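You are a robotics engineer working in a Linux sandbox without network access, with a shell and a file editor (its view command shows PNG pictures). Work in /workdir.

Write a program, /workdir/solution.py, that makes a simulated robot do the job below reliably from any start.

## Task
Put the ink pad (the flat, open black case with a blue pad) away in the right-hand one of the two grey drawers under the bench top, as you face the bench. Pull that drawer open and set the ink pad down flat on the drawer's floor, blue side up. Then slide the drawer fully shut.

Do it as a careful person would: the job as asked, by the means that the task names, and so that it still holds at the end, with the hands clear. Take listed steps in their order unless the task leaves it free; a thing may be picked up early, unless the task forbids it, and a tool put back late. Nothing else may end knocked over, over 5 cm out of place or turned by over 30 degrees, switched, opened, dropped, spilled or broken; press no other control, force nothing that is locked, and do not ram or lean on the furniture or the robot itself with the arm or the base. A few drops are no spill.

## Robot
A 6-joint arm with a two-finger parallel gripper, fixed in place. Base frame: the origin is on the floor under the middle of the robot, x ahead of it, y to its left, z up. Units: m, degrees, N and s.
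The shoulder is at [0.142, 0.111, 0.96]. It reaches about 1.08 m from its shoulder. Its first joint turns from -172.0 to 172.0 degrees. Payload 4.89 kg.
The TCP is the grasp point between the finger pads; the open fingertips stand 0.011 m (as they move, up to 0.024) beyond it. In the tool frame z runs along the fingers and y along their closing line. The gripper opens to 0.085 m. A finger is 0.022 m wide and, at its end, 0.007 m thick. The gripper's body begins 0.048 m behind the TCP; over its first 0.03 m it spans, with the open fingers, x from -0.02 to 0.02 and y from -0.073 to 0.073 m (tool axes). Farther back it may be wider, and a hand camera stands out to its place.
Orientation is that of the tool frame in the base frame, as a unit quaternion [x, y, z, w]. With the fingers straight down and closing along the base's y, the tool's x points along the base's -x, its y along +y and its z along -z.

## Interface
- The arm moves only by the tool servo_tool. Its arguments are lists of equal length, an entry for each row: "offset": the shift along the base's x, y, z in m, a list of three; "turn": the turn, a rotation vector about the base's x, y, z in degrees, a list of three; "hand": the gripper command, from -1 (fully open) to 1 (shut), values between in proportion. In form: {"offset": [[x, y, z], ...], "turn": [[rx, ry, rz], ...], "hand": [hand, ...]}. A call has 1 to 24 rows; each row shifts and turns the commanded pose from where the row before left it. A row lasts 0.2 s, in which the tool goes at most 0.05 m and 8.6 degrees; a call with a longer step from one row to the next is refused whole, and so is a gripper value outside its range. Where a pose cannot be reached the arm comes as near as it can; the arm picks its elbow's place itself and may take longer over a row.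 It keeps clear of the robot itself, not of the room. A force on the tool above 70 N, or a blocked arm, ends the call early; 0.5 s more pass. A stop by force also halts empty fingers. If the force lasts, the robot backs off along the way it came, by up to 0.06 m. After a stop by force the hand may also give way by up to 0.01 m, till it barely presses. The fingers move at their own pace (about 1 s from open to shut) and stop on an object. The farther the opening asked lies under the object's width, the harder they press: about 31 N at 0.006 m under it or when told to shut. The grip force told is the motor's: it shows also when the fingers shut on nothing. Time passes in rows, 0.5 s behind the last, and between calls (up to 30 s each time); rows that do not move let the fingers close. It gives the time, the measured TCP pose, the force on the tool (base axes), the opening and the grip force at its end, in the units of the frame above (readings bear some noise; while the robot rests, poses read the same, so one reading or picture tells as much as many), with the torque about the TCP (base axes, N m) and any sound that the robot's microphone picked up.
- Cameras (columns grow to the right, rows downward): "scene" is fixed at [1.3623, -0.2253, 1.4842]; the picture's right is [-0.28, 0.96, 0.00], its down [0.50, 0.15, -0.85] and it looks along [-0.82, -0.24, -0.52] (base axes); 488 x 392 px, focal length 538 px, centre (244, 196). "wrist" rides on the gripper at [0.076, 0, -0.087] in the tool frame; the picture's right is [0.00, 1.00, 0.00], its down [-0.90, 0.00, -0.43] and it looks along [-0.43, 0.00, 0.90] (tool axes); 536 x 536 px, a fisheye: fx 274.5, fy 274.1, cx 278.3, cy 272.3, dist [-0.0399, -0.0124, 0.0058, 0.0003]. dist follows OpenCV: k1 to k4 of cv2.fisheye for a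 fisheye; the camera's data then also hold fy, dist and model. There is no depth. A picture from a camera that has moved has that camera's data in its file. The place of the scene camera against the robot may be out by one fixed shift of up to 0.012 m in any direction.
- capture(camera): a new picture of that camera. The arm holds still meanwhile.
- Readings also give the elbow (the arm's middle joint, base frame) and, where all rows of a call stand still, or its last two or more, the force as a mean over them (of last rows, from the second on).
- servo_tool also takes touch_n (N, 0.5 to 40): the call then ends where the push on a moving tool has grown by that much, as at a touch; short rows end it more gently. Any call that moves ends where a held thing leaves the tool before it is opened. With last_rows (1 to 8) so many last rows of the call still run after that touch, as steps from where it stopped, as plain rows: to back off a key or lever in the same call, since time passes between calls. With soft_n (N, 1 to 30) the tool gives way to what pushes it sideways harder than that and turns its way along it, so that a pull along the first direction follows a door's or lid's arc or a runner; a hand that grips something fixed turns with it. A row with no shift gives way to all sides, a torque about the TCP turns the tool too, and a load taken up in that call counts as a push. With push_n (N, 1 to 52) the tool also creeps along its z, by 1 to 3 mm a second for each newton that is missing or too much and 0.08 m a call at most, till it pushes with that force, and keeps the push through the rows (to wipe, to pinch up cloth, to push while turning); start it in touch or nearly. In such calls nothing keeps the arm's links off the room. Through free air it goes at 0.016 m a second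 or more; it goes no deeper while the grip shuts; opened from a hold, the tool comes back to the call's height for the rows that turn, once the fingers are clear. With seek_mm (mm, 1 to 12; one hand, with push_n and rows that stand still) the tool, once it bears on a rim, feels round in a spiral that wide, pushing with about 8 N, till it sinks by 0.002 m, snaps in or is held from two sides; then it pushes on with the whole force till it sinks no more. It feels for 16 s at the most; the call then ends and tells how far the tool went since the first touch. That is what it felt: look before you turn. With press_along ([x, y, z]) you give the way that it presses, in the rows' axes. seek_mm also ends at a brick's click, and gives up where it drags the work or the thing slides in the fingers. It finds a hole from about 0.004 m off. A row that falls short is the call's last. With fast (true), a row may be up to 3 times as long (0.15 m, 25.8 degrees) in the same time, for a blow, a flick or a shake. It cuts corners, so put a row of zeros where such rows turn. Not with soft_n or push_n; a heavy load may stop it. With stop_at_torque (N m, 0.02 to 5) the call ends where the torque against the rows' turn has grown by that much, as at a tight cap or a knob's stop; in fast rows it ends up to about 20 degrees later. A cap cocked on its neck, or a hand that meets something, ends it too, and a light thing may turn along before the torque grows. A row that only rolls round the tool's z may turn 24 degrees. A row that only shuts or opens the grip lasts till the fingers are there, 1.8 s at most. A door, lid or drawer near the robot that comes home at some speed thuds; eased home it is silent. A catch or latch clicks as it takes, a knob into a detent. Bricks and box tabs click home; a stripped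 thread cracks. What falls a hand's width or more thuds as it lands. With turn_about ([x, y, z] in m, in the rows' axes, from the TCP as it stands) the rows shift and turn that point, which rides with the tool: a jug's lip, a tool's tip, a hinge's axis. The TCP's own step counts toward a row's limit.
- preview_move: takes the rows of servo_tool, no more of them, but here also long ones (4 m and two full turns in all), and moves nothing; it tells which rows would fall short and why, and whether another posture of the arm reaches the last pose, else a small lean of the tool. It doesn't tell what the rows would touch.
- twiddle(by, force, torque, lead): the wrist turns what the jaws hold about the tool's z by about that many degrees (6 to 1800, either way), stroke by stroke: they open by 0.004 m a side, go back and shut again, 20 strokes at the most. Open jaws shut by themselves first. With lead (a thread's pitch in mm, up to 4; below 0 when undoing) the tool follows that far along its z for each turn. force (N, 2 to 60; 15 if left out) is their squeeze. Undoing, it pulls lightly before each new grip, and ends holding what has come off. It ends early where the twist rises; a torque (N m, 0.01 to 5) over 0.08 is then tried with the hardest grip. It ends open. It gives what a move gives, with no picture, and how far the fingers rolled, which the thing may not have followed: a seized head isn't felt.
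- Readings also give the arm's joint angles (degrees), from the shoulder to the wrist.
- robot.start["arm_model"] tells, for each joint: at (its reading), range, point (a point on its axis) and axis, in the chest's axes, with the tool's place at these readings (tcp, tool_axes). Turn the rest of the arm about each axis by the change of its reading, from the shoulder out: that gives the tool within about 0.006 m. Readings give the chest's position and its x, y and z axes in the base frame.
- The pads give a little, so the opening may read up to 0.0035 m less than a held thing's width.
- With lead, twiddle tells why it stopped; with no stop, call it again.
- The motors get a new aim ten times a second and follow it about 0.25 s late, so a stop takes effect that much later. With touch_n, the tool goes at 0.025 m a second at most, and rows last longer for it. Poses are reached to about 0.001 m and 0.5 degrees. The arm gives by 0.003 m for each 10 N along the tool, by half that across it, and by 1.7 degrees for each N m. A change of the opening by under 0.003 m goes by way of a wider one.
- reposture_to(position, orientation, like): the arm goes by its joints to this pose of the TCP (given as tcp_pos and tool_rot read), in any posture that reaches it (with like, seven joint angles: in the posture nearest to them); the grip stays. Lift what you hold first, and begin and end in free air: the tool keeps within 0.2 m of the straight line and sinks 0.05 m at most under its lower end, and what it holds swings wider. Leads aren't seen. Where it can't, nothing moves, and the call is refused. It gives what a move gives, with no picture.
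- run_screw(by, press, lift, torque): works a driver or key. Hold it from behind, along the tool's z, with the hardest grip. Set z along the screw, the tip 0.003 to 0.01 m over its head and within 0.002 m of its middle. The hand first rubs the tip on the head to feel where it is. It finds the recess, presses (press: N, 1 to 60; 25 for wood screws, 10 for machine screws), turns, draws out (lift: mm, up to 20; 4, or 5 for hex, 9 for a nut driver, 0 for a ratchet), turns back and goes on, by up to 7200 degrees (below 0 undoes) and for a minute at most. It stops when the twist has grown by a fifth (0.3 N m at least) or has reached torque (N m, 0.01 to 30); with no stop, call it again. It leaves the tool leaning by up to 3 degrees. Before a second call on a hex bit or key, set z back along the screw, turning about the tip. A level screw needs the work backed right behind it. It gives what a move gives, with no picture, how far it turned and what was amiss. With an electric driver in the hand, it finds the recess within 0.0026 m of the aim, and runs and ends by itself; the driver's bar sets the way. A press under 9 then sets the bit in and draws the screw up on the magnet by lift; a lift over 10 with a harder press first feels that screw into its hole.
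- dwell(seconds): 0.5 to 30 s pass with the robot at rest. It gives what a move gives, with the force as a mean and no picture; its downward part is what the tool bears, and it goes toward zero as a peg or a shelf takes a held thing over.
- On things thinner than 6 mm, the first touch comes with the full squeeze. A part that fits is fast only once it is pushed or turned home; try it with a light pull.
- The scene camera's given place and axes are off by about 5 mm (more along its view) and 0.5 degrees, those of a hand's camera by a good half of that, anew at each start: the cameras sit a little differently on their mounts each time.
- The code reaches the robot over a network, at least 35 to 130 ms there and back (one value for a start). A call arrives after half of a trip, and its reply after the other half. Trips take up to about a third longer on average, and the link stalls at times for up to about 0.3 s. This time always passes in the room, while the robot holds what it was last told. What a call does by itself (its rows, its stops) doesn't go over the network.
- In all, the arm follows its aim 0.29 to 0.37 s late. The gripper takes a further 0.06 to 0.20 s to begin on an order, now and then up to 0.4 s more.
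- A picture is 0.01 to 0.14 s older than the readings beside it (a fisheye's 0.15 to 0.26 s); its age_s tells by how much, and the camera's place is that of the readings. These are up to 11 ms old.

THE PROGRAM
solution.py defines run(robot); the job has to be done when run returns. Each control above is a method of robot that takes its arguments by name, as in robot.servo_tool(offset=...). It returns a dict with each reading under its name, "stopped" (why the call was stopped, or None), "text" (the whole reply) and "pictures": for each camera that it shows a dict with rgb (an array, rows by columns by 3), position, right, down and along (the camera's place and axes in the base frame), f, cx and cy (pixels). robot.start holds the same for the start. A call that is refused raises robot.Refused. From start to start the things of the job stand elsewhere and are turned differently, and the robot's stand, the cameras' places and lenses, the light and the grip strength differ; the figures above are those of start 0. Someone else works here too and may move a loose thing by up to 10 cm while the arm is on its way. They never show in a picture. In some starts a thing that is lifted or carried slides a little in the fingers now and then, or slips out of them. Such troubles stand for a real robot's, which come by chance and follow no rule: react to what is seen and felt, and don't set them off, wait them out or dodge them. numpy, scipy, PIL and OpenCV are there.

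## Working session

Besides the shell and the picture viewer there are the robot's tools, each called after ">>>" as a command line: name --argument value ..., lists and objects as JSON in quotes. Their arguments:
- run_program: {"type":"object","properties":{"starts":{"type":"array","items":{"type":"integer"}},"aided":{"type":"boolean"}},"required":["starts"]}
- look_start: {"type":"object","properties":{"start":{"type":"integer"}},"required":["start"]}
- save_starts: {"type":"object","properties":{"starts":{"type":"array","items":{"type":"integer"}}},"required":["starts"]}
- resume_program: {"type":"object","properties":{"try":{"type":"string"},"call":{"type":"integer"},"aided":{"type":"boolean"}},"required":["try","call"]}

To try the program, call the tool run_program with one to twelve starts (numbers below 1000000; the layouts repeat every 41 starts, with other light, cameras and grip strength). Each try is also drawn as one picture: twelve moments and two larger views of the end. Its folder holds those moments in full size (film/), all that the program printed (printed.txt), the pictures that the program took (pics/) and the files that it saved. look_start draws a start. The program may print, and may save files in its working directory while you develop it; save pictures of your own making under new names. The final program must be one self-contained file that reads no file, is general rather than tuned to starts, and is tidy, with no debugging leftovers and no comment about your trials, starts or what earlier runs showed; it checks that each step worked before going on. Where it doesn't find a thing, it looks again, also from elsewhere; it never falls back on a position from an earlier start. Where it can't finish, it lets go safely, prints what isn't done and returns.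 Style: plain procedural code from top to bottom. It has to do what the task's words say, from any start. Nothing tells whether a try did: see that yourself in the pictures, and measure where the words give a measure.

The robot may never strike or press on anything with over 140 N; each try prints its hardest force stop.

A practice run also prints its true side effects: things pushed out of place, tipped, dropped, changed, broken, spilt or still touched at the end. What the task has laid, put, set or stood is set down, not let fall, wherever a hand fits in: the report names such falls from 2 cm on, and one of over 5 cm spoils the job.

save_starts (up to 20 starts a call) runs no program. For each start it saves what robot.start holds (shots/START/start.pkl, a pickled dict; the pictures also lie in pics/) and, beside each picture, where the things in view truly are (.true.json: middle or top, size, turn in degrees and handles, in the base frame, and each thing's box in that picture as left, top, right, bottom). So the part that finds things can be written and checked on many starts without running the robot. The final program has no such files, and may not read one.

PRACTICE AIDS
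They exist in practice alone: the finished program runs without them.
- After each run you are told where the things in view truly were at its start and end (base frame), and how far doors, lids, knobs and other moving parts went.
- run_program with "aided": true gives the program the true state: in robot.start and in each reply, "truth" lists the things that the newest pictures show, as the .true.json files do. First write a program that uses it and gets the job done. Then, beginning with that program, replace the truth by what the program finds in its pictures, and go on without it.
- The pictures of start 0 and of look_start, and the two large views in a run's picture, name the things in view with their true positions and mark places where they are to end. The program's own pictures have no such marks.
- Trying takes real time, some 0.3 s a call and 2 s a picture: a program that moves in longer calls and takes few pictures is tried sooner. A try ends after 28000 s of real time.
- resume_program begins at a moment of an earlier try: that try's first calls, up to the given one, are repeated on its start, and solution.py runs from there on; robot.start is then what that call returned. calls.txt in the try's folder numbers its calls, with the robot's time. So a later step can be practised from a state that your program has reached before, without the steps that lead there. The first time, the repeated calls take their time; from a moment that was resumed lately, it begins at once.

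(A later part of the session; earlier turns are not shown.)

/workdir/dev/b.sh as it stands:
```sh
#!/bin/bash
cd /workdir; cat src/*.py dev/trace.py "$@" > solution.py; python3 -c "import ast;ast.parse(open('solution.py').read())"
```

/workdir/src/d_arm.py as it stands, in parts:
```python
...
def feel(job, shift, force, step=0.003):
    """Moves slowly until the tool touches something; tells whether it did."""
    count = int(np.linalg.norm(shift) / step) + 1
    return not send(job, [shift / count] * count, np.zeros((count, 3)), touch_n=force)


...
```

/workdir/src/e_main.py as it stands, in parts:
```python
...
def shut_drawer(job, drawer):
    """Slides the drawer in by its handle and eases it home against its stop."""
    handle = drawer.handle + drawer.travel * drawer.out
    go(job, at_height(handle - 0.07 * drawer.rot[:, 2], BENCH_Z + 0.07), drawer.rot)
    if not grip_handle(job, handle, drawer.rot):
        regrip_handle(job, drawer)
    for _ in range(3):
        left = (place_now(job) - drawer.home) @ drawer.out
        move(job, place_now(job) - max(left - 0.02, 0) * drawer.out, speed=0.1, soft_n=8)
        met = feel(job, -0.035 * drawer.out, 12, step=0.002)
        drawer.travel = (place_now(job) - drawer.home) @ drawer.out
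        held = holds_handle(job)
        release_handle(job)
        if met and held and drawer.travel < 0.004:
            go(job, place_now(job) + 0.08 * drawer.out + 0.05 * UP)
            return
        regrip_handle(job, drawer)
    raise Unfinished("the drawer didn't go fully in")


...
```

```bash
cd /workdir; cut -c1-200 runs/011_start0/trace.txt
```

```text
1 overviews<find_bench PIC scene TRUE blue [ 0.5258 -0.8365  0.858 ] lid [-0.16  0.99] tilt 0
   = find_bench (array([ 0.5284, -0.83 , 0.8645]), array([ 0.5291, -0.6768, 0.85 ]), array([0.0046, 1. , 0. ])) (0.14s)
2 go<high_view t 4.1 [0.5294, -0.4763, 1.0022] F [0.1, -0.5, 0.2] w 0.0852 J [-52, 19, 95, 132, 103, 36]  
3 high_view<find_handle PIC wrist TRUE blue [ 0.5258 -0.8365  0.858 ] lid [-0.16  0.99] tilt 0
   = camera_error [0.0027 0.004 0.005 ] (0.16s)
4 go<find_handle t 7.0 [0.6071, -0.4582, 0.8178] F [0.1, -0.4, 0.1] w 0.0852 J [-39, 47, 101, 184, 126, 38]  
5 find_handle<open_drawer PIC wrist TRUE blue [ 0.5258 -0.8365  0.858 ] lid [-0.16  0.99] tilt 0
   = find_handle [ 0.6087 -0.672 0.7304] (0.52s)
6 set_opening<grip_handle t 9.2 [0.607, -0.4582, 0.8178] F [-0.2, -0.0, -0.0] w 0.0452 J [-39, 47, 101, 184, 126, 38]  
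7 go<grip_handle t 13.1 [0.6094, -0.6063, 0.7555] F [0.3, 0.0, -0.0] w 0.0452 J [-46, 72, 75, 211, 130, -71]  
8 grip_handle<open_drawer t 16.9 [0.6078, -0.6629, 0.7312] F [0.1, -0.2, -0.2] w 0.0452 J [-49, 78, 65, 208, 127, -73]  
9 set_opening<grip_handle t 19.1 [0.608, -0.6638, 0.7337] F [0.1, -2.1, 4.5] w 0.0095 J [-49, 78, 65, 209, 127, -73]  
10 open_drawer<run t 23.8 [0.6081, -0.3446, 0.7337] F [-0.7, -2.0, 3.1] w 0.0095 J [-25, 67, 99, 217, 147, -54]  
11 set_opening<release_handle t 25.9 [0.6076, -0.3436, 0.7326] F [0.1, -0.4, 0.6] w 0.0452 J [-25, 67, 99, 217, 147, -54]  
12 go<release_handle t 27.9 [0.608, -0.288, 0.7518] F [0.3, 0.1, -0.0] w 0.0452 J [-20, 63, 104, 211, 151, -47]  
13 set_opening<release_handle t 30.0 [0.608, -0.2881, 0.7517] F [-0.0, -0.0, 0.1] w 0.0852 J [-20, 63, 104, 211, 151, -47]  
14 go<rise t 32.5 [0.6066, -0.2892, 0.9329] F [-0.1, -0.2, 0.2] w 0.0852 J [-20, 39, 111, 194, 151, -47]  
15 go<look_at t 36.4 [0.4807, -0.7409, 0.9986] F [0.1, -0.4, -0.0] w 0.0852 J [-70, 46, 47, 104, 88, -9]  
16 see_pad<look_at PIC wrist TRUE blue [ 0.5258 -0.8365  0.858 ] lid [-0.16  0.99] tilt 0
   = see_pad namespace(centre=array([ 0.5238, -0.8355, 0.8645]), lid=array([-0.1526, 0.9883, -0. ]), support=0.85, score=np.float64(0.5704532044875388)) (0.05s)
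   = draw_shift [-0.125 0.0284 0. ] (0.41s)
   = choose_fingertip (array([ 0.4984, -0.7503, 0.878 ]), array([[-0.4852, 0.8744, 0. ], [ 0.8744, 0.4852, 0. ], [ 0. , 0. , -1. ]])) (0.01s)
17 go<hover t 39.1 [0.4993, -0.7529, 0.9317] F [0.1, -0.2, 0.5] w 0.0852 J [-68, 60, 29, 89, 90, -7]  
18 see_pad<hover PIC wrist TRUE blue [ 0.5258 -0.8365  0.858 ] lid [-0.16  0.99] tilt 0
   = see_pad namespace(centre=array([ 0.5243, -0.8356, 0.8645]), lid=array([-0.1528, 0.9883, -0. ]), support=0.85, score=np.float64(0.5715538445192077)) (0.04s)
19 set_opening<draw_nearer t 41.8 [0.4993, -0.7529, 0.9318] F [0.1, -0.0, -0.0] w 0.0002 J [-68, 60, 29, 89, 90, -7]  
20 go<draw_nearer t 43.5 [0.4973, -0.7491, 0.8972] F [-0.1, 0.0, 0.2] w 0.0002 J [-68, 59, 35, 95, 90, -7]  
21 feel<draw_nearer t 45.9 [0.4981, -0.7486, 0.8778] F [0.0, -0.7, 0.8] w 0.0002 J [-68, 60, 37, 97, 90, -7] stopped in row 9: the force on the tool changed by as much a 
22 draw_nearer<stow_pad t 49.5 [0.3728, -0.7197, 0.8778] F [0.5, -0.4, 3.5] w 0.0002 J [-76, 45, 64, 110, 90, -15]  
23 go<draw_nearer t 51.6 [0.3737, -0.7201, 0.9159] F [0.0, 0.2, 0.0] w 0.0002 J [-76, 44, 61, 105, 90, -15]  
24 set_opening<draw_nearer t 54.3 [0.3737, -0.7201, 0.9159] F [0.0, 0.1, 0.2] w 0.085 J [-76, 44, 61, 105, 90, -15]  
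25 go<rise t 55.9 [0.3695, -0.7102, 0.9301] F [0.1, 0.2, 0.1] w 0.085 J [-76, 42, 63, 105, 90, -15]  
26 go<look_at t 57.8 [0.3603, -0.7157, 1.0007] F [0.1, -0.0, 0.2] w 0.085 J [-77, 34, 68, 112, 88, -10]  
27 see_pad<look_at PIC wrist TRUE blue [ 0.4024 -0.8084  0.858 ] lid [-0.17  0.98] tilt 0
   = see_pad namespace(centre=array([ 0.4009, -0.8068, 0.8645]), lid=array([-0.1724, 0.985 , -0. ]), support=0.85, score=np.float64(0.5678353134881585)) (0.04s)
28 go<hover t 61.4 [0.3987, -0.8038, 0.9292] F [-0.0, -0.2, -0.1] w 0.085 J [-76, 60, 28, 89, 89, -85]  
29 go<hover t 63.0 [0.4009, -0.8038, 0.9106] F [0.1, -0.3, -0.2] w 0.085 J [-75, 60, 32, 92, 89, -85]  
30 see_pad<hover PIC wrist TRUE blue [ 0.4024 -0.8084  0.858 ] lid [-0.17  0.98] tilt 0
   = see_pad namespace(centre=array([ 0.402 , -0.8072, 0.8645]), lid=array([-0.1691, 0.9856, -0. ]), support=0.85, score=np.float64(0.5072128334376498)) (0.04s)
31 go<grip_pad t 65.0 [0.4008, -0.8037, 0.8845] F [-0.2, -0.4, -0.0] w 0.085 J [-75, 61, 33, 94, 89, -85]  
32 feel<grip_pad t 67.5 [0.4007, -0.8041, 0.8642] F [1.1, 0.2, 0.5] w 0.085 J [-75, 62, 35, 97, 89, -85] stopped in row 9: the force on the tool changed by as much a 
33 grip_pad<stow_pad t 68.7 [0.4004, -0.8029, 0.8666] F [1.2, -0.6, -0.1] w 0.085 J [-75, 61, 35, 97, 89, -85]  
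34 set_opening<grip_pad t 70.6 [0.4004, -0.803, 0.8683] F [-0.0, 0.2, 3.1] w 0.0759 J [-75, 61, 35, 96, 89, -85]  
   = choose_route 4 (0.09s)
35 carry_pad<stow_pad t 71.9 [0.3996, -0.8042, 0.8848] F [-0.5, -0.5, -1.1] w 0.0759 J [-76, 61, 33, 94, 89, -85]  
36 carry_pad<stow_pad PIC wrist TRUE blue [ 0.4014 -0.8064  0.874 ] lid [-0.17  0.98] tilt 0
   = blue_area 29572.5 (0.01s)
37 carry_pad<stow_pad t 73.7 [0.4711, -0.7741, 0.8853] F [-0.3, -0.6, 0.3] w 0.0759 J [-70, 62, 32, 94, 90, -75]  
38 carry_pad<stow_pad PIC wrist TRUE blue [ 0.4722 -0.7769  0.875 ] lid [-0.09  1.  ] tilt 0
   = blue_area 29780.5 (0.01s)
39 carry_pad<stow_pad t 75.4 [0.5382, -0.7491, 0.887] F [0.0, 0.2, -0.9] w 0.0759 J [-66, 65, 24, 90, 90, -66]  
40 carry_pad<stow_pad PIC wrist TRUE blue [ 0.539 -0.752  0.877] lid [-0.  1.] tilt 0
   = blue_area 29710.5 (0.01s)
41 carry_pad<stow_pad t 77.6 [0.5383, -0.5664, 0.8861] F [0.7, 0.2, -0.6] w 0.0759 J [-60, 39, 74, 113, 90, -60]  
42 carry_pad<stow_pad t 79.7 [0.542, -0.5666, 0.6977] F [0.5, 0.5, -1.4] w 0.0759 J [-60, 54, 78, 132, 89, -59]  
43 feel<set_down t 82.0 [0.5399, -0.5667, 0.6715] F [-0.6, 0.8, -0.4] w 0.0759 J [-60, 56, 78, 134, 89, -60] stopped in row 9: the force on the tool changed by as much a 
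44 set_opening<set_down t 83.7 [0.5398, -0.5667, 0.6715] F [-0.0, 0.1, -0.0] w 0.0852 J [-60, 56, 78, 134, 89, -60]  
45 go<set_down t 85.8 [0.5384, -0.5656, 0.7108] F [-0.2, 0.0, 0.0] w 0.0852 J [-60, 53, 79, 131, 89, -60]  
   = carry_pad True (0.21s)
46 go<rise t 88.4 [0.5398, -0.5669, 0.9307] F [-0.3, 0.1, 0.3] w 0.0852 J [-60, 37, 70, 107, 89, -60]  
47 go<look_at t 91.3 [0.4762, -0.4881, 0.9999] F [-0.2, 0.5, 0.2] w 0.0852 J [-62, 16, 95, 121, 87, -12]  
48 see_pad<look_at PIC wrist TRUE blue [ 0.541 -0.569  0.661] lid [-0.  1.] tilt 0
   = see_pad namespace(centre=array([ 0.5386, -0.569 , 0.6679]), lid=array([0.0049, 1. , 0. ]), support=np.float64(0.653387252218433), score=np.float64(0.4885586458558782)) (0.04s)
49 go<shut_drawer t 95.1 [0.6058, -0.2875, 0.9188] F [-0.3, 0.0, 0.2] w 0.0852 J [-20, 41, 111, 195, 151, -46]  
50 set_opening<grip_handle t 97.3 [0.6058, -0.2876, 0.9188] F [0.0, -0.1, 0.0] w 0.0453 J [-20, 41, 111, 195, 151, -46]  
51 go<grip_handle t 99.8 [0.6111, -0.2851, 0.7522] F [0.2, 0.1, 0.1] w 0.0453 J [-19, 63, 104, 210, 152, -46]  
52 grip_handle<shut_drawer t 103.6 [0.6082, -0.3452, 0.7371] F [0.1, -0.2, -0.4] w 0.0453 J [-25, 66, 99, 215, 147, -54]  
53 set_opening<grip_handle t 105.8 [0.6083, -0.3448, 0.7338] F [1.3, 2.6, -3.0] w 0.0096 J [-25, 67, 99, 215, 147, -54]  
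54 shut_drawer<run t 110.3 [0.6081, -0.6442, 0.734] F [-2.3, 2.5, -5.4] w 0.0096 J [-48, 77, 69, 209, 129, -72]  
55 feel<shut_drawer t 113.6 [0.6082, -0.6636, 0.7341] F [-0.8, 4.8, -2.7] w 0.0096 J [-49, 78, 66, 208, 128, -73] stopped in row 14: the force on the tool changed by as much  {'heard': 'thud'}
56 set_opening<release_handle t 116.5 [0.6082, -0.6636, 0.734] F [-0.4, 0.3, -0.8] w 0.0455 J [-49, 78, 66, 207, 128, -73]  
57 go<release_handle t 118.6 [0.6077, -0.6077, 0.756] F [-0.1, 0.2, -0.2] w 0.0455 J [-46, 72, 76, 211, 130, -71]  
58 set_opening<release_handle t 120.7 [0.6076, -0.6077, 0.756] F [0.1, 0.0, -0.0] w 0.0852 J [-46, 72, 76, 211, 130, -71]  
59 go<shut_drawer t 122.7 [0.6081, -0.5274, 0.8053] F [-0.4, -0.1, -0.1] w 0.0852 J [-41, 63, 88, 212, 135, -68]  
```

View /workdir/runs/011_start0/film.png

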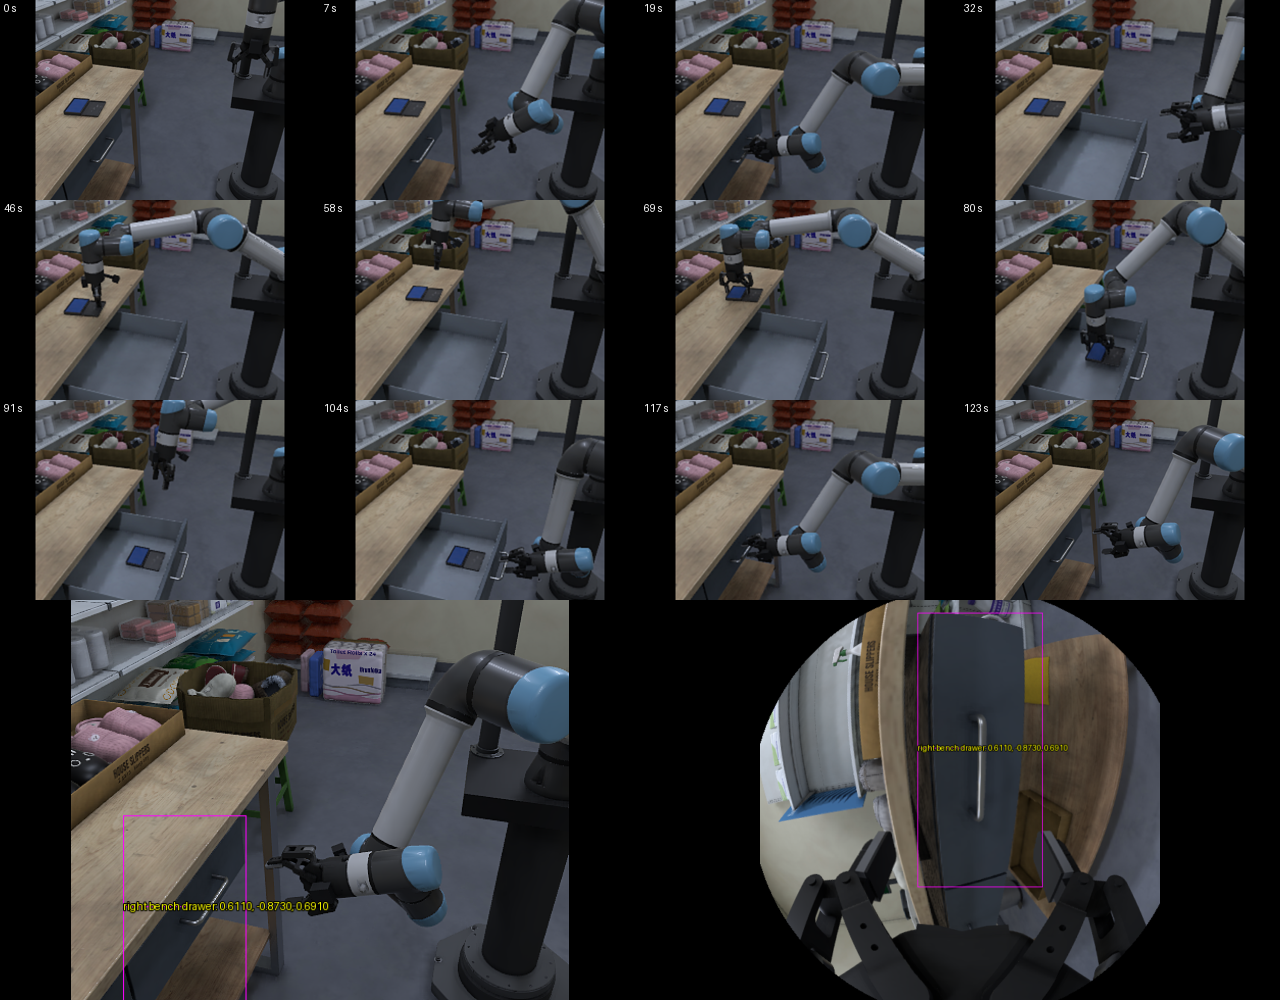

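```bash
cd /workdir; python3 - <<'E'
s=open('src/e_main.py').read()
s=s.replace('''max(left - 0.02, 0) * drawer.out, speed=0.1, soft_n=8)
        met = feel(job, -0.035 * drawer.out, 12, step=0.002)''','''max(left - 0.012, 0) * drawer.out, speed=0.1, soft_n=8)
        met = feel(job, -0.023 * drawer.out, 12, step=0.001)''')
open('src/e_main.py','w').write(s)
E
dev/b.sh
```

```text
(no output)
```

>>> run_program --starts '[1,2,3,5,7,8,16,25,27,30,33,34]' --aided true

```text
start 1: the program ran to its end; ended at 157 s after 74 calls; force stops 0; side effects: none; picture: runs/012_start1/film.png
truly, at the start (base frame, m): right bench drawer middle [0.661, -0.822, 0.691], slid to 0.0 (shut 0.0, open 0.38); ink pad middle [0.514, -0.771, 0.858], turned -1.0 degrees
truly, at the end (base frame, m): right bench drawer middle [0.661, -0.822, 0.691], slid to 0.0 (shut 0.0, open 0.38)
truly, parts that move: right bench drawer slides from 0 (shut) to 380 (open) mm: 0 at the start, 0 to 319.3 on the way, 0 at the end
Done: the ink pad lies in the right-hand drawer, and the drawer is shut.

start 2: the program ran to its end; ended at 143 s after 65 calls; force stops 0; side effects: none; picture: runs/012_start2/film.png
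truly, at the start (base frame, m): right bench drawer middle [0.661, -0.823, 0.691], slid to 0.0 (shut 0.0, open 0.38); ink pad middle [0.616, -0.728, 0.858], turned -127.0 degrees
truly, at the end (base frame, m): right bench drawer middle [0.661, -0.823, 0.691], slid to 0.0 (shut 0.0, open 0.38)
truly, parts that move: right bench drawer slides from 0 (shut) to 380 (open) mm: 0 at the start, 0 to 318.4 on the way, 0 at the end
Done: the ink pad lies in the right-hand drawer, and the drawer is shut.

start 3: the program ran to its end; ended at 138 s after 65 calls; force stops 0; side effects: none; picture: runs/012_start3/film.png
truly, at the start (base frame, m): right bench drawer middle [1.049, -0.114, 0.691], slid to 0.0 (shut 0.0, open 0.38); ink pad middle [0.905, -0.188, 0.858], turned 153.0 degrees
truly, at the end (base frame, m): right bench drawer middle [1.049, -0.114, 0.691], slid to 0.0 (shut 0.0, open 0.38)
truly, parts that move: right bench drawer slides from 0 (shut) to 380 (open) mm: 0 at the start, 0 to 318.8 on the way, 0 at the end
Done: the ink pad lies in the right-hand drawer, and the drawer is shut.

start 5: the program ran to its end; ended at 105 s after 46 calls; force stops 0; side effects: none; picture: runs/012_start5/film.png
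truly, at the start (base frame, m): right bench drawer middle [1.085, -0.149, 0.691], slid to 0.0 (shut 0.0, open 0.38); ink pad middle [0.986, -0.136, 0.858], turned -130.0 degrees
truly, at the end (base frame, m): right bench drawer middle [1.085, -0.149, 0.691], slid to -0.0 (shut 0.0, open 0.38)
truly, parts that move: right bench drawer slides from 0 (shut) to 380 (open) mm: 0 at the start, 0 to 318.8 on the way, -0 at the end
Done: the ink pad lies in the right-hand drawer, and the drawer is shut.

start 7: the program ran to its end; ended at 103 s after 48 calls; force stops 0; side effects: none; picture: runs/012_start7/film.png
truly, at the start (base frame, m): right bench drawer middle [1.049, -0.184, 0.691], slid to 0.0 (shut 0.0, open 0.38); ink pad middle [0.937, -0.139, 0.858], turned 153.0 degrees
truly, at the end (base frame, m): right bench drawer middle [1.049, -0.184, 0.691], slid to 0.0 (shut 0.0, open 0.38)
truly, parts that move: right bench drawer slides from 0 (shut) to 380 (open) mm: 0 at the start, 0 to 319.5 on the way, 0 at the end
Done: the ink pad lies in the right-hand drawer, and the drawer is shut.

start 8: the program ran to its end; ended at 133 s after 64 calls; force stops 0; side effects: none; picture: runs/012_start8/film.png
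truly, at the start (base frame, m): right bench drawer middle [0.979, -0.184, 0.691], slid to 0.0 (shut 0.0, open 0.38); ink pad middle [0.815, -0.238, 0.858], turned -4.0 degrees
truly, at the end (base frame, m): right bench drawer middle [0.979, -0.184, 0.691], slid to 0.0 (shut 0.0, open 0.38)
truly, parts that move: right bench drawer slides from 0 (shut) to 380 (open) mm: 0 at the start, 0 to 318.6 on the way, 0 at the end
Done: the ink pad lies in the right-hand drawer, and the drawer is shut.

start 16: the program ran to its end; ended at 126 s after 58 calls; force stops 0; side effects: none; picture: runs/012_start16/film.png
truly, at the start (base frame, m): right bench drawer middle [0.561, -0.822, 0.691], slid to 0.0 (shut 0.0, open 0.38); ink pad middle [0.547, -0.816, 0.858], turned -172.0 degrees
truly, at the end (base frame, m): right bench drawer middle [0.561, -0.822, 0.691], slid to 0.0 (shut 0.0, open 0.38)
truly, parts that move: right bench drawer slides from 0 (shut) to 380 (open) mm: 0 at the start, 0 to 319.4 on the way, 0 at the end
Done: the ink pad lies in the right-hand drawer, and the drawer is shut.

start 25: the program ran to its end; ended at 127 s after 59 calls; force stops 0; side effects: none; picture: runs/012_start25/film.png
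truly, at the start (base frame, m): right bench drawer middle [0.661, -0.822, 0.691], slid to 0.0 (shut 0.0, open 0.38); ink pad middle [0.532, -0.813, 0.858], turned 114.0 degrees
truly, at the end (base frame, m): right bench drawer middle [0.661, -0.822, 0.691], slid to -0.0 (shut 0.0, open 0.38)
truly, parts that move: right bench drawer slides from 0 (shut) to 380 (open) mm: 0 at the start, 0 to 318.8 on the way, -0 at the end
Done: the ink pad lies in the right-hand drawer, and the drawer is shut.

start 27: the program ran to its end; ended at 183 s after 93 calls; force stops 0; side effects: none; picture: runs/012_start27/film.png
truly, at the start (base frame, m): right bench drawer middle [1.085, -0.149, 0.691], slid to 0.0 (shut 0.0, open 0.38); ink pad middle [1.025, -0.182, 0.858], turned 136.0 degrees
truly, at the end (base frame, m): right bench drawer middle [1.085, -0.149, 0.691], slid to -0.0 (shut 0.0, open 0.38)
truly, parts that move: right bench drawer slides from 0 (shut) to 380 (open) mm: 0 at the start, 0 to 319.2 on the way, -0 at the end
Done: the ink pad lies in the right-hand drawer, and the drawer is shut.

start 30: the program ran to its end; ended at 130 s after 59 calls; force stops 0; side effects: none; picture: runs/012_start30/film.png
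truly, at the start (base frame, m): right bench drawer middle [1.049, -0.184, 0.691], slid to 0.0 (shut 0.0, open 0.38); ink pad middle [1.036, -0.17, 0.858], turned -40.0 degrees
truly, at the end (base frame, m): right bench drawer middle [1.049, -0.184, 0.691], slid to 0.0 (shut 0.0, open 0.38)
truly, parts that move: right bench drawer slides from 0 (shut) to 380 (open) mm: 0 at the start, 0 to 319.1 on the way, 0 at the end
Done: the ink pad lies in the right-hand drawer, and the drawer is shut.

start 33: the program ran to its end; ended at 34 s after 17 calls; force stops 0; side effects: none; picture: runs/012_start33/film.png
truly, at the start (base frame, m): right bench drawer middle [0.622, -0.589, 0.691], slid to 0.0 (shut 0.0, open 0.38); ink pad middle [0.567, -0.618, 0.858], turned -145.0 degrees
truly, at the end (base frame, m): right bench drawer middle [0.304, -0.589, 0.691], slid to 0.3179 (shut 0.0, open 0.38); ink pad middle [0.567, -0.618, 0.858], turned -145.0 degrees; right bench drawer inside top [0.393, -0.589, 0.653], turned -90.0 degrees
truly, parts that move: right bench drawer slides from 0 (shut) to 380 (open) mm: 0 at the start, 0 to 317.9 on the way, 317.9 at the end
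Not done: set the ink pad down in it, shut the drawer (the arm can't reach a place that it needs).

start 34: the program ran to its end; ended at 101 s after 46 calls; force stops 0; side effects: none; picture: runs/012_start34/film.png
truly, at the start (base frame, m): right bench drawer middle [1.014, -0.361, 0.691], slid to 0.0 (shut 0.0, open 0.38); ink pad middle [0.872, -0.333, 0.858], turned -153.0 degrees
truly, at the end (base frame, m): right bench drawer middle [1.014, -0.361, 0.691], slid to 0.0 (shut 0.0, open 0.38)
truly, parts that move: right bench drawer slides from 0 (shut) to 380 (open) mm: 0 at the start, 0 to 318.9 on the way, 0 at the end
Done: the ink pad lies in the right-hand drawer, and the drawer is shut.
```

```bash
cd /workdir; cut -c1-260 runs/012_start33/trace.txt | tail -12; cat > dev/sum.py <<'E'
import sys,glob,re,os
import numpy as np
for d in sorted(glob.glob(f'/workdir/runs/{sys.argv[1]}_*'),key=lambda s:int(s.split('start')[1])):
    L=open(d+'/trace.txt').read().split('\n'); ev=[]; last=None; true=None
    for l in L:
        if 'TRUE' in l: true=l.split('TRUE')[1]
        if '= draw_shift' in l: ev.append('DRAG%.2f'%np.linalg.norm([float(x) for x in re.findall(r'-?\d+\.\d*',l.split(']')[0])]))
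        if '= carry_pad' in l: ev.append('carry:'+l.split()[2])
        if '= see_pad None' in l: ev.append('none')
        if '= camera_error None' in l: ev.append('nocal')
        if 'heard' in l: ev.append(l.split()[1].split('<')[1]+':'+l.split("'heard': ")[1].strip("'}"))
        if 'out of reach' in l: ev.append('REACH@'+l.split()[0])
        if 'left the tool' in l: ev.append('LEFT@'+l.split()[0])
        if ' feel<grip_pad' in l: ev.append('z%.4f'%float(l.split('[')[1].split(']')[0].split(',')[2]))
        if 'set_opening<grip_pad' in l or 'set_opening<grip_handle' in l and float(l.split(' w ')[1].split()[0])<0.03: ev.append('w'+l.split(' w ')[1].split()[0])
        if ' feel<set_down' in l: ev.append('down%.4f/w%s'%(float(l.split('[')[1].split(']')[0].split(',')[2]),l.split(' w ')[1].split()[0]))
        if 'see_pad<hover' in l: ev.append('h')
    print(os.path.basename(d),' '.join(ev),'|',true or '')
E
python3 dev/sum.py 012
```

```text
6 set_opening<grip_handle t 8.9 [0.212, -0.5893, 0.8197] F [0.1, -0.1, 0.1] w 0.0451 J [-106, 33, 107, 123, 42, -114]  
7 go<grip_handle t 12.8 [0.3561, -0.5893, 0.7546] F [0.3, 0.0, -0.3] w 0.0451 J [-96, 50, 106, 140, 21, -17]  
8 grip_handle<open_drawer t 16.5 [0.4148, -0.5893, 0.7349] F [0.3, -0.2, 0.3] w 0.0451 J [-90, 57, 103, 160, 20, 0]  
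9 set_opening<grip_handle t 18.8 [0.4144, -0.5892, 0.7336] F [-2.3, 0.0, -0.3] w 0.0095 J [-90, 57, 103, 160, 20, 0]  
10 open_drawer<run t 23.5 [0.0964, -0.5889, 0.7334] F [2.3, -4.9, -1.6] w 0.0095 J [-120, 51, 96, 93, 35, -59]  
11 set_opening<release_handle t 25.6 [0.0951, -0.5881, 0.7346] F [0.4, -0.4, -0.7] w 0.045 J [-120, 51, 96, 93, 35, -59]  
12 go<release_handle t 27.7 [0.0393, -0.5884, 0.7555] F [-0.0, 0.2, 0.5] w 0.045 J [-125, 50, 91, 84, 39, -63]  
13 set_opening<release_handle t 29.8 [0.0394, -0.5884, 0.7555] F [-0.1, -0.0, -0.3] w 0.0849 J [-125, 50, 91, 84, 39, -63]  
14 go<rise t 30.9 [0.0409, -0.5882, 0.7891] F [-0.2, -0.1, 1.0] w 0.0849 J [-124, 46, 92, 81, 39, -63]  {'out of reach, approached as far as the arm can': "row 2 (row 2: the arm would meet the robot's body; short by 0.011 m and 0.0 degrees)"}
15 go<rise t 31.8 [0.0408, -0.5882, 0.7892] F [-0.2, 0.2, -0.3] w 0.0849 J [-124, 46, 92, 81, 39, -63]  {'out of reach, approached as far as the arm can': "row 1 (row 1: the arm would meet the robot's body; short by 0.013 m and 0.0 degrees)"}
16 set_opening<let_go t 33.3 [0.0408, -0.5882, 0.7893] F [0.1, 0.0, 0.0] w 0.0849 J [-124, 46, 92, 81, 39, -63]  
17 feel<let_go t 34.2 [0.0408, -0.5882, 0.7892] F [0.1, -0.2, -0.5] w 0.0849 J [-124, 46, 92, 81, 39, -63]  {'out of reach, approached as far as the arm can': "row 1 (row 1: the arm would meet the robot's body; short by 0.005 m and 0.0 degrees)"}
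012_start1 w0.0099 DRAG0.05 h h DRAG0.10 h h z0.8646 w0.0762 down0.6807/w0.073 carry:True w0.0098 |  blue [ 0.591 -0.518  0.661] lid [-0.  1.] tilt 0
012_start2 w0.0094 h DRAG0.07 h h z0.8644 w0.0761 down0.6714/w0.0761 carry:True w0.0097 |  blue [ 0.59  -0.482  0.661] lid [-0. -1.] tilt 0
012_start3 w0.0098 h none DRAG0.10 h h z0.8645 w0.0759 down0.6712/w0.0759 carry:True w0.0098 |  blue [0.7568 0.0782 0.661 ] lid [ 0.71 -0.71] tilt 0
012_start5 w0.0093 h z0.8661 w0.076 down0.6727/w0.076 carry:True w0.0096 |  blue [0.8018 0.0522 0.661 ] lid [ 0.71 -0.71] tilt 0
012_start7 w0.0099 h z0.8653 w0.076 down0.6724/w0.076 carry:True w0.0098 |  blue [0.7718 0.0252 0.661 ] lid [ 0.71 -0.71] tilt 0
012_start8 w0.0094 h z0.8650 w0.0761 LEFT@24 carry:False h h z0.8645 w0.0762 down0.6793/w0.0726 carry:True w0.0095 |  blue [ 0.7182 -0.0192  0.661 ] lid [-0.71  0.71] tilt 0
012_start16 w0.0099 DRAG0.11 h h z0.8648 w0.076 down0.6784/w0.0724 carry:True w0.0097 |  blue [ 0.546 -0.478  0.661] lid [ 0. -1.] tilt 0
012_start25 w0.0097 DRAG0.10 h h z0.8648 w0.0761 down0.6713/w0.0761 carry:True w0.0095 |  blue [ 0.592 -0.482  0.661] lid [ 0. -1.] tilt 0
012_start27 w0.0098 DRAG0.14 h h z0.8644 w0.0759 LEFT@37 carry:False h h z0.8660 w0.0762 LEFT@57 carry:False h z0.8659 w0.0759 down0.6834/w0.0728 carry:True w0.0093 |  blue [0.7958 0.0432 0.661 ] lid [ 0.71 -0.71] tilt 0
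012_start30 w0.0098 DRAG0.11 h h z0.8650 w0.0761 down0.6716/w0.0761 carry:True w0.0095 |  blue [ 0.8052 -0.0022  0.661 ] lid [-0.71  0.71] tilt 0
012_start33 w0.0095 REACH@14 REACH@15 REACH@17 |  blue [ 0.5458 -0.5877  0.858 ] lid [ 0.57 -0.82] tilt 0
012_start34 w0.0095 h z0.8645 w0.0761 down0.6714/w0.0761 carry:True w0.0096 |  blue [ 0.7198 -0.1708  0.661 ] lid [ 0.71 -0.71] tilt 0
```

```bash
cd /workdir; sed -n '/set_opening<grip_pad/,$p' runs/012_start27/trace.txt | cut -c1-190 | sed -n 1,85p; echo; sed -n '/set_opening<grip_pad/,$p' runs/012_start8/trace.txt | cut -c1-190 | sed -n 1,16p;  grep -B4 -A8 'see_pad None' runs/012_start3/trace.txt | cut -c1-190
```

```text
34 set_opening<grip_pad t 72.2 [0.9104, -0.162, 0.8683] F [-0.0, 0.1, 3.4] w 0.0759 J [-19, 60, 38, 98, 90, 24]  
   = choose_route 4 (0.03s)
35 carry_pad<stow_pad t 73.6 [0.9105, -0.1621, 0.8842] F [0.1, -0.4, -0.3] w 0.0754 J [-19, 59, 37, 96, 89, 24]  
36 carry_pad<stow_pad PIC wrist TRUE blue [ 0.9137 -0.1614  0.858 ] lid [-0.69 -0.72] tilt 0
   = blue_area 26663.5 (0.01s)
37 carry_pad<stow_pad t 74.7 [0.9109, -0.1614, 0.8897] F [-0.5, 0.9, 3.8] w 0.0 J [-19, 59, 36, 96, 90, 22] stopped in row 3: the held thing left the tool; the commande 
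38 set_opening<carry_pad t 77.4 [0.9114, -0.1612, 0.8873] F [0.1, 0.1, 0.9] w 0.085 J [-19, 59, 37, 96, 90, 22]  
   = carry_pad False (0.08s)
39 go<rise t 79.4 [0.9005, -0.1593, 0.93] F [-0.2, 0.1, 0.2] w 0.085 J [-19, 56, 37, 93, 90, 22]  
40 go<look_at t 81.9 [0.8135, -0.1428, 1.0004] F [-0.4, 0.2, -0.0] w 0.085 J [-21, 33, 70, 113, 87, -10]  
41 see_pad<look_at PIC wrist TRUE blue [ 0.9188 -0.1545  0.858 ] lid [-0.67 -0.74] tilt 0
   = see_pad namespace(centre=array([ 0.9167, -0.1557, 0.8645]), lid=array([-0.6609, -0.7505, -0. ]), support=0.85, score=np.float64(0.5799864073508781)) (0.07s)
42 go<hover t 84.7 [0.915, -0.1576, 0.9294] F [0.0, -0.1, 0.1] w 0.085 J [-19, 60, 29, 89, 90, 21]  
43 go<hover t 86.4 [0.9148, -0.1581, 0.9102] F [0.2, 0.1, 0.1] w 0.085 J [-19, 59, 33, 93, 89, 22]  
44 see_pad<hover PIC wrist TRUE blue [ 0.9678 -0.1745  0.858 ] lid [-0.67 -0.74] tilt 0
   = see_pad namespace(centre=array([ 0.9659, -0.1746, 0.8645]), lid=array([-0.6758, -0.737 , -0. ]), support=0.85, score=np.float64(0.5372313198226819)) (0.04s)
45 go<rise t 88.3 [0.9054, -0.1569, 0.9302] F [-0.0, 0.2, 0.2] w 0.085 J [-19, 57, 35, 92, 89, 22]  
46 go<look_at t 90.8 [0.8179, -0.1374, 0.9992] F [0.0, 0.3, -0.1] w 0.085 J [-20, 33, 69, 113, 88, -10]  
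47 see_pad<look_at PIC wrist TRUE blue [ 0.9678 -0.1745  0.858 ] lid [-0.67 -0.74] tilt 0
   = see_pad namespace(centre=array([ 0.966 , -0.1754, 0.8645]), lid=array([-0.6756, -0.7372, -0. ]), support=0.85, score=np.float64(0.506521135477211)) (0.06s)
48 go<hover t 93.8 [0.963, -0.177, 0.9302] F [0.2, -0.2, 0.2] w 0.085 J [-18, 67, 18, 92, 93, 23]  
49 go<hover t 95.5 [0.9649, -0.1775, 0.9117] F [-0.3, -0.3, -0.2] w 0.085 J [-18, 67, 20, 95, 93, 23]  
50 see_pad<hover PIC wrist TRUE blue [ 0.9678 -0.1745  0.858 ] lid [-0.67 -0.74] tilt 0
   = see_pad namespace(centre=array([ 0.9662, -0.1741, 0.8645]), lid=array([-0.6792, -0.7339, -0. ]), support=0.85, score=np.float64(0.5331999996674236)) (0.05s)
51 go<grip_pad t 97.5 [0.9645, -0.1776, 0.8873] F [0.3, -0.2, 0.1] w 0.085 J [-18, 67, 24, 98, 93, 23]  
52 go<grip_pad t 99.3 [0.9649, -0.1753, 0.8863] F [-0.0, 0.1, 0.2] w 0.085 J [-18, 67, 24, 98, 93, 24]  
53 go<grip_pad t 101.0 [0.9643, -0.1762, 0.8856] F [0.4, -0.0, -0.1] w 0.085 J [-18, 67, 23, 98, 93, 24]  
54 feel<grip_pad t 103.7 [0.963, -0.1761, 0.866] F [0.6, -0.3, 1.5] w 0.085 J [-18, 67, 26, 101, 93, 24] stopped in row 10: the force on the tool changed by as much  
55 grip_pad<stow_pad t 105.0 [0.9632, -0.1762, 0.8681] F [0.6, 0.3, -0.5] w 0.085 J [-18, 67, 26, 101, 93, 24]  
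56 set_opening<grip_pad t 106.9 [0.963, -0.1759, 0.8699] F [0.0, -0.0, 2.8] w 0.0762 J [-18, 67, 26, 100, 93, 24]  
   = choose_route 4 (0.04s)
57 carry_pad<stow_pad t 109.2 [0.964, -0.1757, 0.8905] F [-0.2, -1.3, 1.5] w 0.0 J [-18, 67, 24, 98, 93, 24] stopped in row 3: the held thing left the tool; the commande 
58 set_opening<carry_pad t 112.0 [0.9636, -0.1756, 0.8891] F [-0.1, -0.1, 0.7] w 0.085 J [-18, 67, 24, 98, 93, 24]  
   = carry_pad False (0.05s)
59 go<rise t 113.9 [0.9552, -0.1739, 0.9302] F [-0.1, -0.0, -0.1] w 0.085 J [-18, 64, 24, 95, 93, 23]  
60 go<look_at t 116.3 [0.8642, -0.1555, 1.0004] F [-0.3, 0.0, 0.2] w 0.085 J [-20, 41, 57, 108, 88, -9]  
61 see_pad<look_at PIC wrist TRUE blue [ 0.9598 -0.1835  0.858 ] lid [-0.67 -0.74] tilt 0
   = see_pad namespace(centre=array([ 0.9583, -0.1844, 0.8645]), lid=array([-0.6728, -0.7398, -0. ]), support=0.85, score=np.float64(0.5758362045509529)) (0.04s)
62 go<hover t 119.0 [0.9568, -0.1865, 0.9303] F [0.0, -0.0, 0.2] w 0.085 J [-19, 65, 22, 94, 93, 22]  
63 go<hover t 120.7 [0.9552, -0.1873, 0.9119] F [0.4, 0.1, -0.1] w 0.085 J [-19, 64, 25, 97, 93, 22]  
64 see_pad<hover PIC wrist TRUE blue [ 0.9598 -0.1835  0.858 ] lid [-0.67 -0.74] tilt 0
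   = see_pad namespace(centre=array([ 0.9586, -0.1831, 0.8645]), lid=array([-0.6773, -0.7357, -0. ]), support=0.85, score=np.float64(0.524465107909716)) (0.04s)
65 go<grip_pad t 122.8 [0.9566, -0.1855, 0.8856] F [0.3, 0.1, 0.0] w 0.085 J [-19, 65, 28, 101, 93, 22]  
66 feel<grip_pad t 125.2 [0.9567, -0.1856, 0.8659] F [0.8, -0.6, 0.5] w 0.085 J [-19, 65, 30, 103, 93, 22] stopped in row 10: the force on the tool changed by as much  
67 grip_pad<stow_pad t 126.6 [0.9567, -0.1844, 0.8677] F [-0.4, -0.1, 0.0] w 0.085 J [-19, 65, 30, 103, 93, 22]  
68 set_opening<grip_pad t 128.7 [0.9564, -0.1847, 0.87] F [-0.1, 0.0, 2.7] w 0.0759 J [-19, 65, 30, 103, 93, 22]  
   = choose_route 4 (0.04s)
69 carry_pad<stow_pad t 130.1 [0.9568, -0.1849, 0.8866] F [0.5, -0.1, -0.9] w 0.0759 J [-19, 65, 28, 100, 93, 22]  
70 carry_pad<stow_pad PIC wrist TRUE blue [ 0.9608 -0.1845  0.875 ] lid [-0.67 -0.74] tilt 0
   = blue_area 24171.5 (0.01s)
71 carry_pad<stow_pad t 132.5 [0.9422, -0.1383, 0.8873] F [0.5, -0.1, -1.3] w 0.0759 J [-18, 59, 40, 106, 87, -19]  
72 carry_pad<stow_pad PIC wrist TRUE blue [ 0.9444 -0.136   0.875 ] lid [ 0.02 -1.  ] tilt 1
   = blue_area 24224.0 (0.01s)
73 carry_pad<stow_pad t 135.0 [0.9255, -0.0903, 0.8873] F [0.7, 0.4, -0.6] w 0.0759 J [-16, 56, 44, 105, 82, -62]  
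74 carry_pad<stow_pad PIC wrist TRUE blue [ 0.9258 -0.0868  0.875 ] lid [ 0.71 -0.71] tilt 0
   = blue_area 24165.0 (0.01s)
75 carry_pad<stow_pad t 137.2 [0.7917, 0.0415, 0.8887] F [1.0, 0.1, -0.7] w 0.0759 J [-9, 35, 82, 122, 83, -54]  
76 carry_pad<stow_pad t 140.2 [0.7942, 0.042, 0.7005] F [-0.2, 0.1, -0.5] w 0.0728 J [-9, 51, 85, 142, 83, -54]  
77 feel<set_down t 142.2 [0.796, 0.0408, 0.6834] F [0.1, 0.2, 0.6] w 0.0728 J [-9, 53, 85, 144, 83, -54] stopped in row 7: the force on the tool changed by as much a 
78 set_opening<set_down t 144.1 [0.7947, 0.0411, 0.6836] F [0.1, -0.0, 0.2] w 0.0852 J [-9, 53, 85, 143, 83, -54]  
79 go<set_down t 146.2 [0.7948, 0.0406, 0.7234] F [-0.0, 0.0, 0.2] w 0.0852 J [-9, 49, 85, 140, 83, -54]  
   = carry_pad True (0.18s)
80 go<rise t 149.0 [0.7934, 0.0416, 0.93] F [-0.2, 0.0, 0.3] w 0.0852 J [-9, 33, 79, 117, 83, -54]  
81 go<look_at t 151.8 [0.697, 0.0362, 0.9998] F [-0.2, -0.1, 0.1] w 0.0852 J [-9, 16, 95, 121, 87, -12]  
82 see_pad<look_at PIC wrist TRUE blue [0.7958 0.0432 0.661 ] lid [ 0.71 -0.71] tilt 0
   = see_pad namespace(centre=array([0.7953, 0.0423, 0.669 ]), lid=array([ 0.7144, -0.6998, 0. ]), support=np.float64(0.6544714475752921), score=np.float64(0.5449817966087965)) (0.04s)
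83 go<shut_drawer t 155.5 [0.6686, 0.2633, 0.9203] F [-0.2, 0.2, 0.5] w 0.0852 J [30, 43, 101, 179, 155, -37]  
84 set_opening<grip_handle t 157.6 [0.6686, 0.2633, 0.9203] F [-0.1, 0.1, 0.1] w 0.0451 J [30, 43, 101, 179, 155, -37]  
85 go<grip_handle t 160.1 [0.6699, 0.263, 0.7536] F [0.1, -0.0, -0.3] w 0.0451 J [30, 64, 95, 194, 155, -37]  
86 grip_handle<shut_drawer t 163.9 [0.7107, 0.2242, 0.7355] F [0.2, -0.1, 0.0] w 0.0451 J [25, 68, 91, 202, 152, -46]  
87 set_opening<grip_handle t 166.2 [0.7105, 0.2247, 0.734] F [-1.5, 1.1, -0.4] w 0.0093 J [25, 68, 90, 201, 152, -45]  
88 shut_drawer<run t 171.0 [0.9299, 0.0051, 0.7341] F [0.0, 3.5, -0.1] w 0.0093 J [2, 80, 60, 202, 133, -69]  
89 feel<shut_drawer t 174.6 [0.9363, -0.0011, 0.7342] F [-2.2, 2.0, 1.1] w 0.0093 J [2, 80, 59, 201, 133, -70] stopped in row 16: the force on the tool changed by as much  
90 set_opening<release_handle t 176.8 [0.9359, -0.0021, 0.7351] F [0.0, 0.0, -0.6] w 0.0452 J [1, 80, 59, 201, 133, -70]  
91 go<release_handle t 179.1 [0.8961, 0.0381, 0.7564] F [0.0, 0.0, -0.1] w 0.0452 J [5, 75, 69, 204, 136, -67]  
92 set_opening<release_handle t 181.2 [0.8961, 0.0381, 0.7564] F [0.1, -0.0, -0.1] w 0.0853 J [5, 75, 69, 204, 136, -67]  
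93 go<shut_drawer t 183.4 [0.8404, 0.0938, 0.8063] F [-0.3, 0.1, -0.1] w 0.0853 J [10, 65, 81, 203, 141, -63]  

23 set_opening<grip_pad t 50.1 [0.812, -0.2678, 0.8688] F [-0.2, 0.3, 2.8] w 0.0761 J [-29, 48, 61, 109, 90, -25]  
   = choose_route 3 (0.04s)
24 carry_pad<stow_pad t 52.5 [0.812, -0.2679, 0.8872] F [0.3, -0.3, 2.9] w 0.0316 J [-29, 47, 60, 107, 90, -25] stopped in row 3: the held thing left the tool; the commande 
25 set_opening<carry_pad t 56.1 [0.812, -0.268, 0.8873] F [0.2, 0.1, 0.5] w 0.0852 J [-29, 47, 60, 107, 90, -25]  
   = carry_pad False (0.05s)
26 go<rise t 58.0 [0.8025, -0.2653, 0.929] F [-0.2, 0.3, -0.1] w 0.0852 J [-29, 44, 59, 103, 90, -25]  
27 go<look_at t 60.2 [0.7182, -0.2357, 1.002] F [-0.1, 0.2, 0.2] w 0.0852 J [-31, 24, 84, 118, 88, -11]  
28 see_pad<look_at PIC wrist TRUE blue [ 0.8134 -0.2709  0.858 ] lid [0.07 1.  ] tilt 0
   = see_pad namespace(centre=array([ 0.8122, -0.2691, 0.8645]), lid=array([0.0691, 0.9976, 0. ]), support=0.85, score=np.float64(0.5455184177469847)) (0.04s)
29 go<hover t 62.7 [0.8121, -0.263, 0.9285] F [0.2, 0.3, -0.1] w 0.0852 J [-28, 45, 57, 102, 90, -24]  
30 go<hover t 64.5 [0.8135, -0.2663, 0.9102] F [0.6, 0.0, -0.2] w 0.0852 J [-29, 46, 58, 105, 89, -25]  
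31 see_pad<hover PIC wrist TRUE blue [ 0.8664 -0.2459  0.858 ] lid [0.07 1.  ] tilt 0
   = see_pad namespace(centre=array([ 0.8649, -0.2461, 0.8645]), lid=array([0.0801, 0.9968, 0. ]), support=0.85, score=np.float64(0.49386668630231445)) (0.05s)
32 go<rise t 66.3 [0.8028, -0.2646, 0.9311] F [-0.4, 0.6, 0.1] w 0.0852 J [-29, 44, 59, 103, 89, -25]  
33 go<look_at t 68.5 [0.7182, -0.2357, 0.9991] F [-0.2, -0.0, 0.1] w 0.0852 J [-31, 24, 84, 118, 87, -11]  
34 see_pad<look_at PIC wrist TRUE blue [ 0.8664 -0.2459  0.858 ] lid [0.07 1.  ] tilt 0
   = see_pad namespace(centre=array([ 0.9207, -0.1557, 0.8645]), lid=array([-0.4466, -0.8947, -0. ]), support=0.85, score=np.float64(0.5554228279894456)) (0.06s)
17 go<hover t 41.4 [0.9184, -0.1583, 0.9299] F [-0.1, 0.0, 0.4] w 0.0854 J [-19, 60, 29, 89, 89, 7]  
18 go<hover t 43.1 [0.9209, -0.1587, 0.9094] F [0.3, -0.5, 0.1] w 0.0854 J [-19, 61, 29, 91, 90, 7]  
19 see_pad<hover PIC wrist TRUE blue [ 1.0098 -0.113   0.858 ] lid [-0.45 -0.89] tilt 0
   = see_pad None (0.03s)
20 go<rise t 45.0 [0.9102, -0.1565, 0.9302] F [-0.0, -0.1, -0.1] w 0.0854 J [-19, 58, 32, 91, 90, 7]  
21 go<look_at t 47.2 [0.8228, -0.1377, 1.0001] F [-0.4, -0.1, 0.0] w 0.0854 J [-20, 34, 68, 113, 88, -10]  
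22 see_pad<look_at PIC wrist TRUE blue [ 1.0098 -0.113   0.858 ] lid [-0.45 -0.89] tilt 0
   = see_pad namespace(centre=array([ 1.0079, -0.1142, 0.8645]), lid=array([-0.4602, -0.8878, -0. ]), support=0.85, score=np.float64(0.5610449427280039)) (0.05s)
   = draw_shift [-0.0853 0.05 0. ] (0.18s)
   = choose_fingertip (array([ 0.9402, -0.1692, 0.8789]), array([[-0.9891, 0.1195, 0.0865], [ 0.1191, 0.9928, -0.0104], [-0.0872, 0. , -0.9962]])) (0.25s)
23 go<hover t 50.7 [0.9412, -0.1698, 0.9291] F [0.3, 0.2, -0.0] w 0.0854 J [-19, 61, 27, 94, 89, -12]  
24 see_pad<hover PIC wrist TRUE blue [ 1.0098 -0.113   0.858 ] lid [-0.45 -0.89] tilt 0
```

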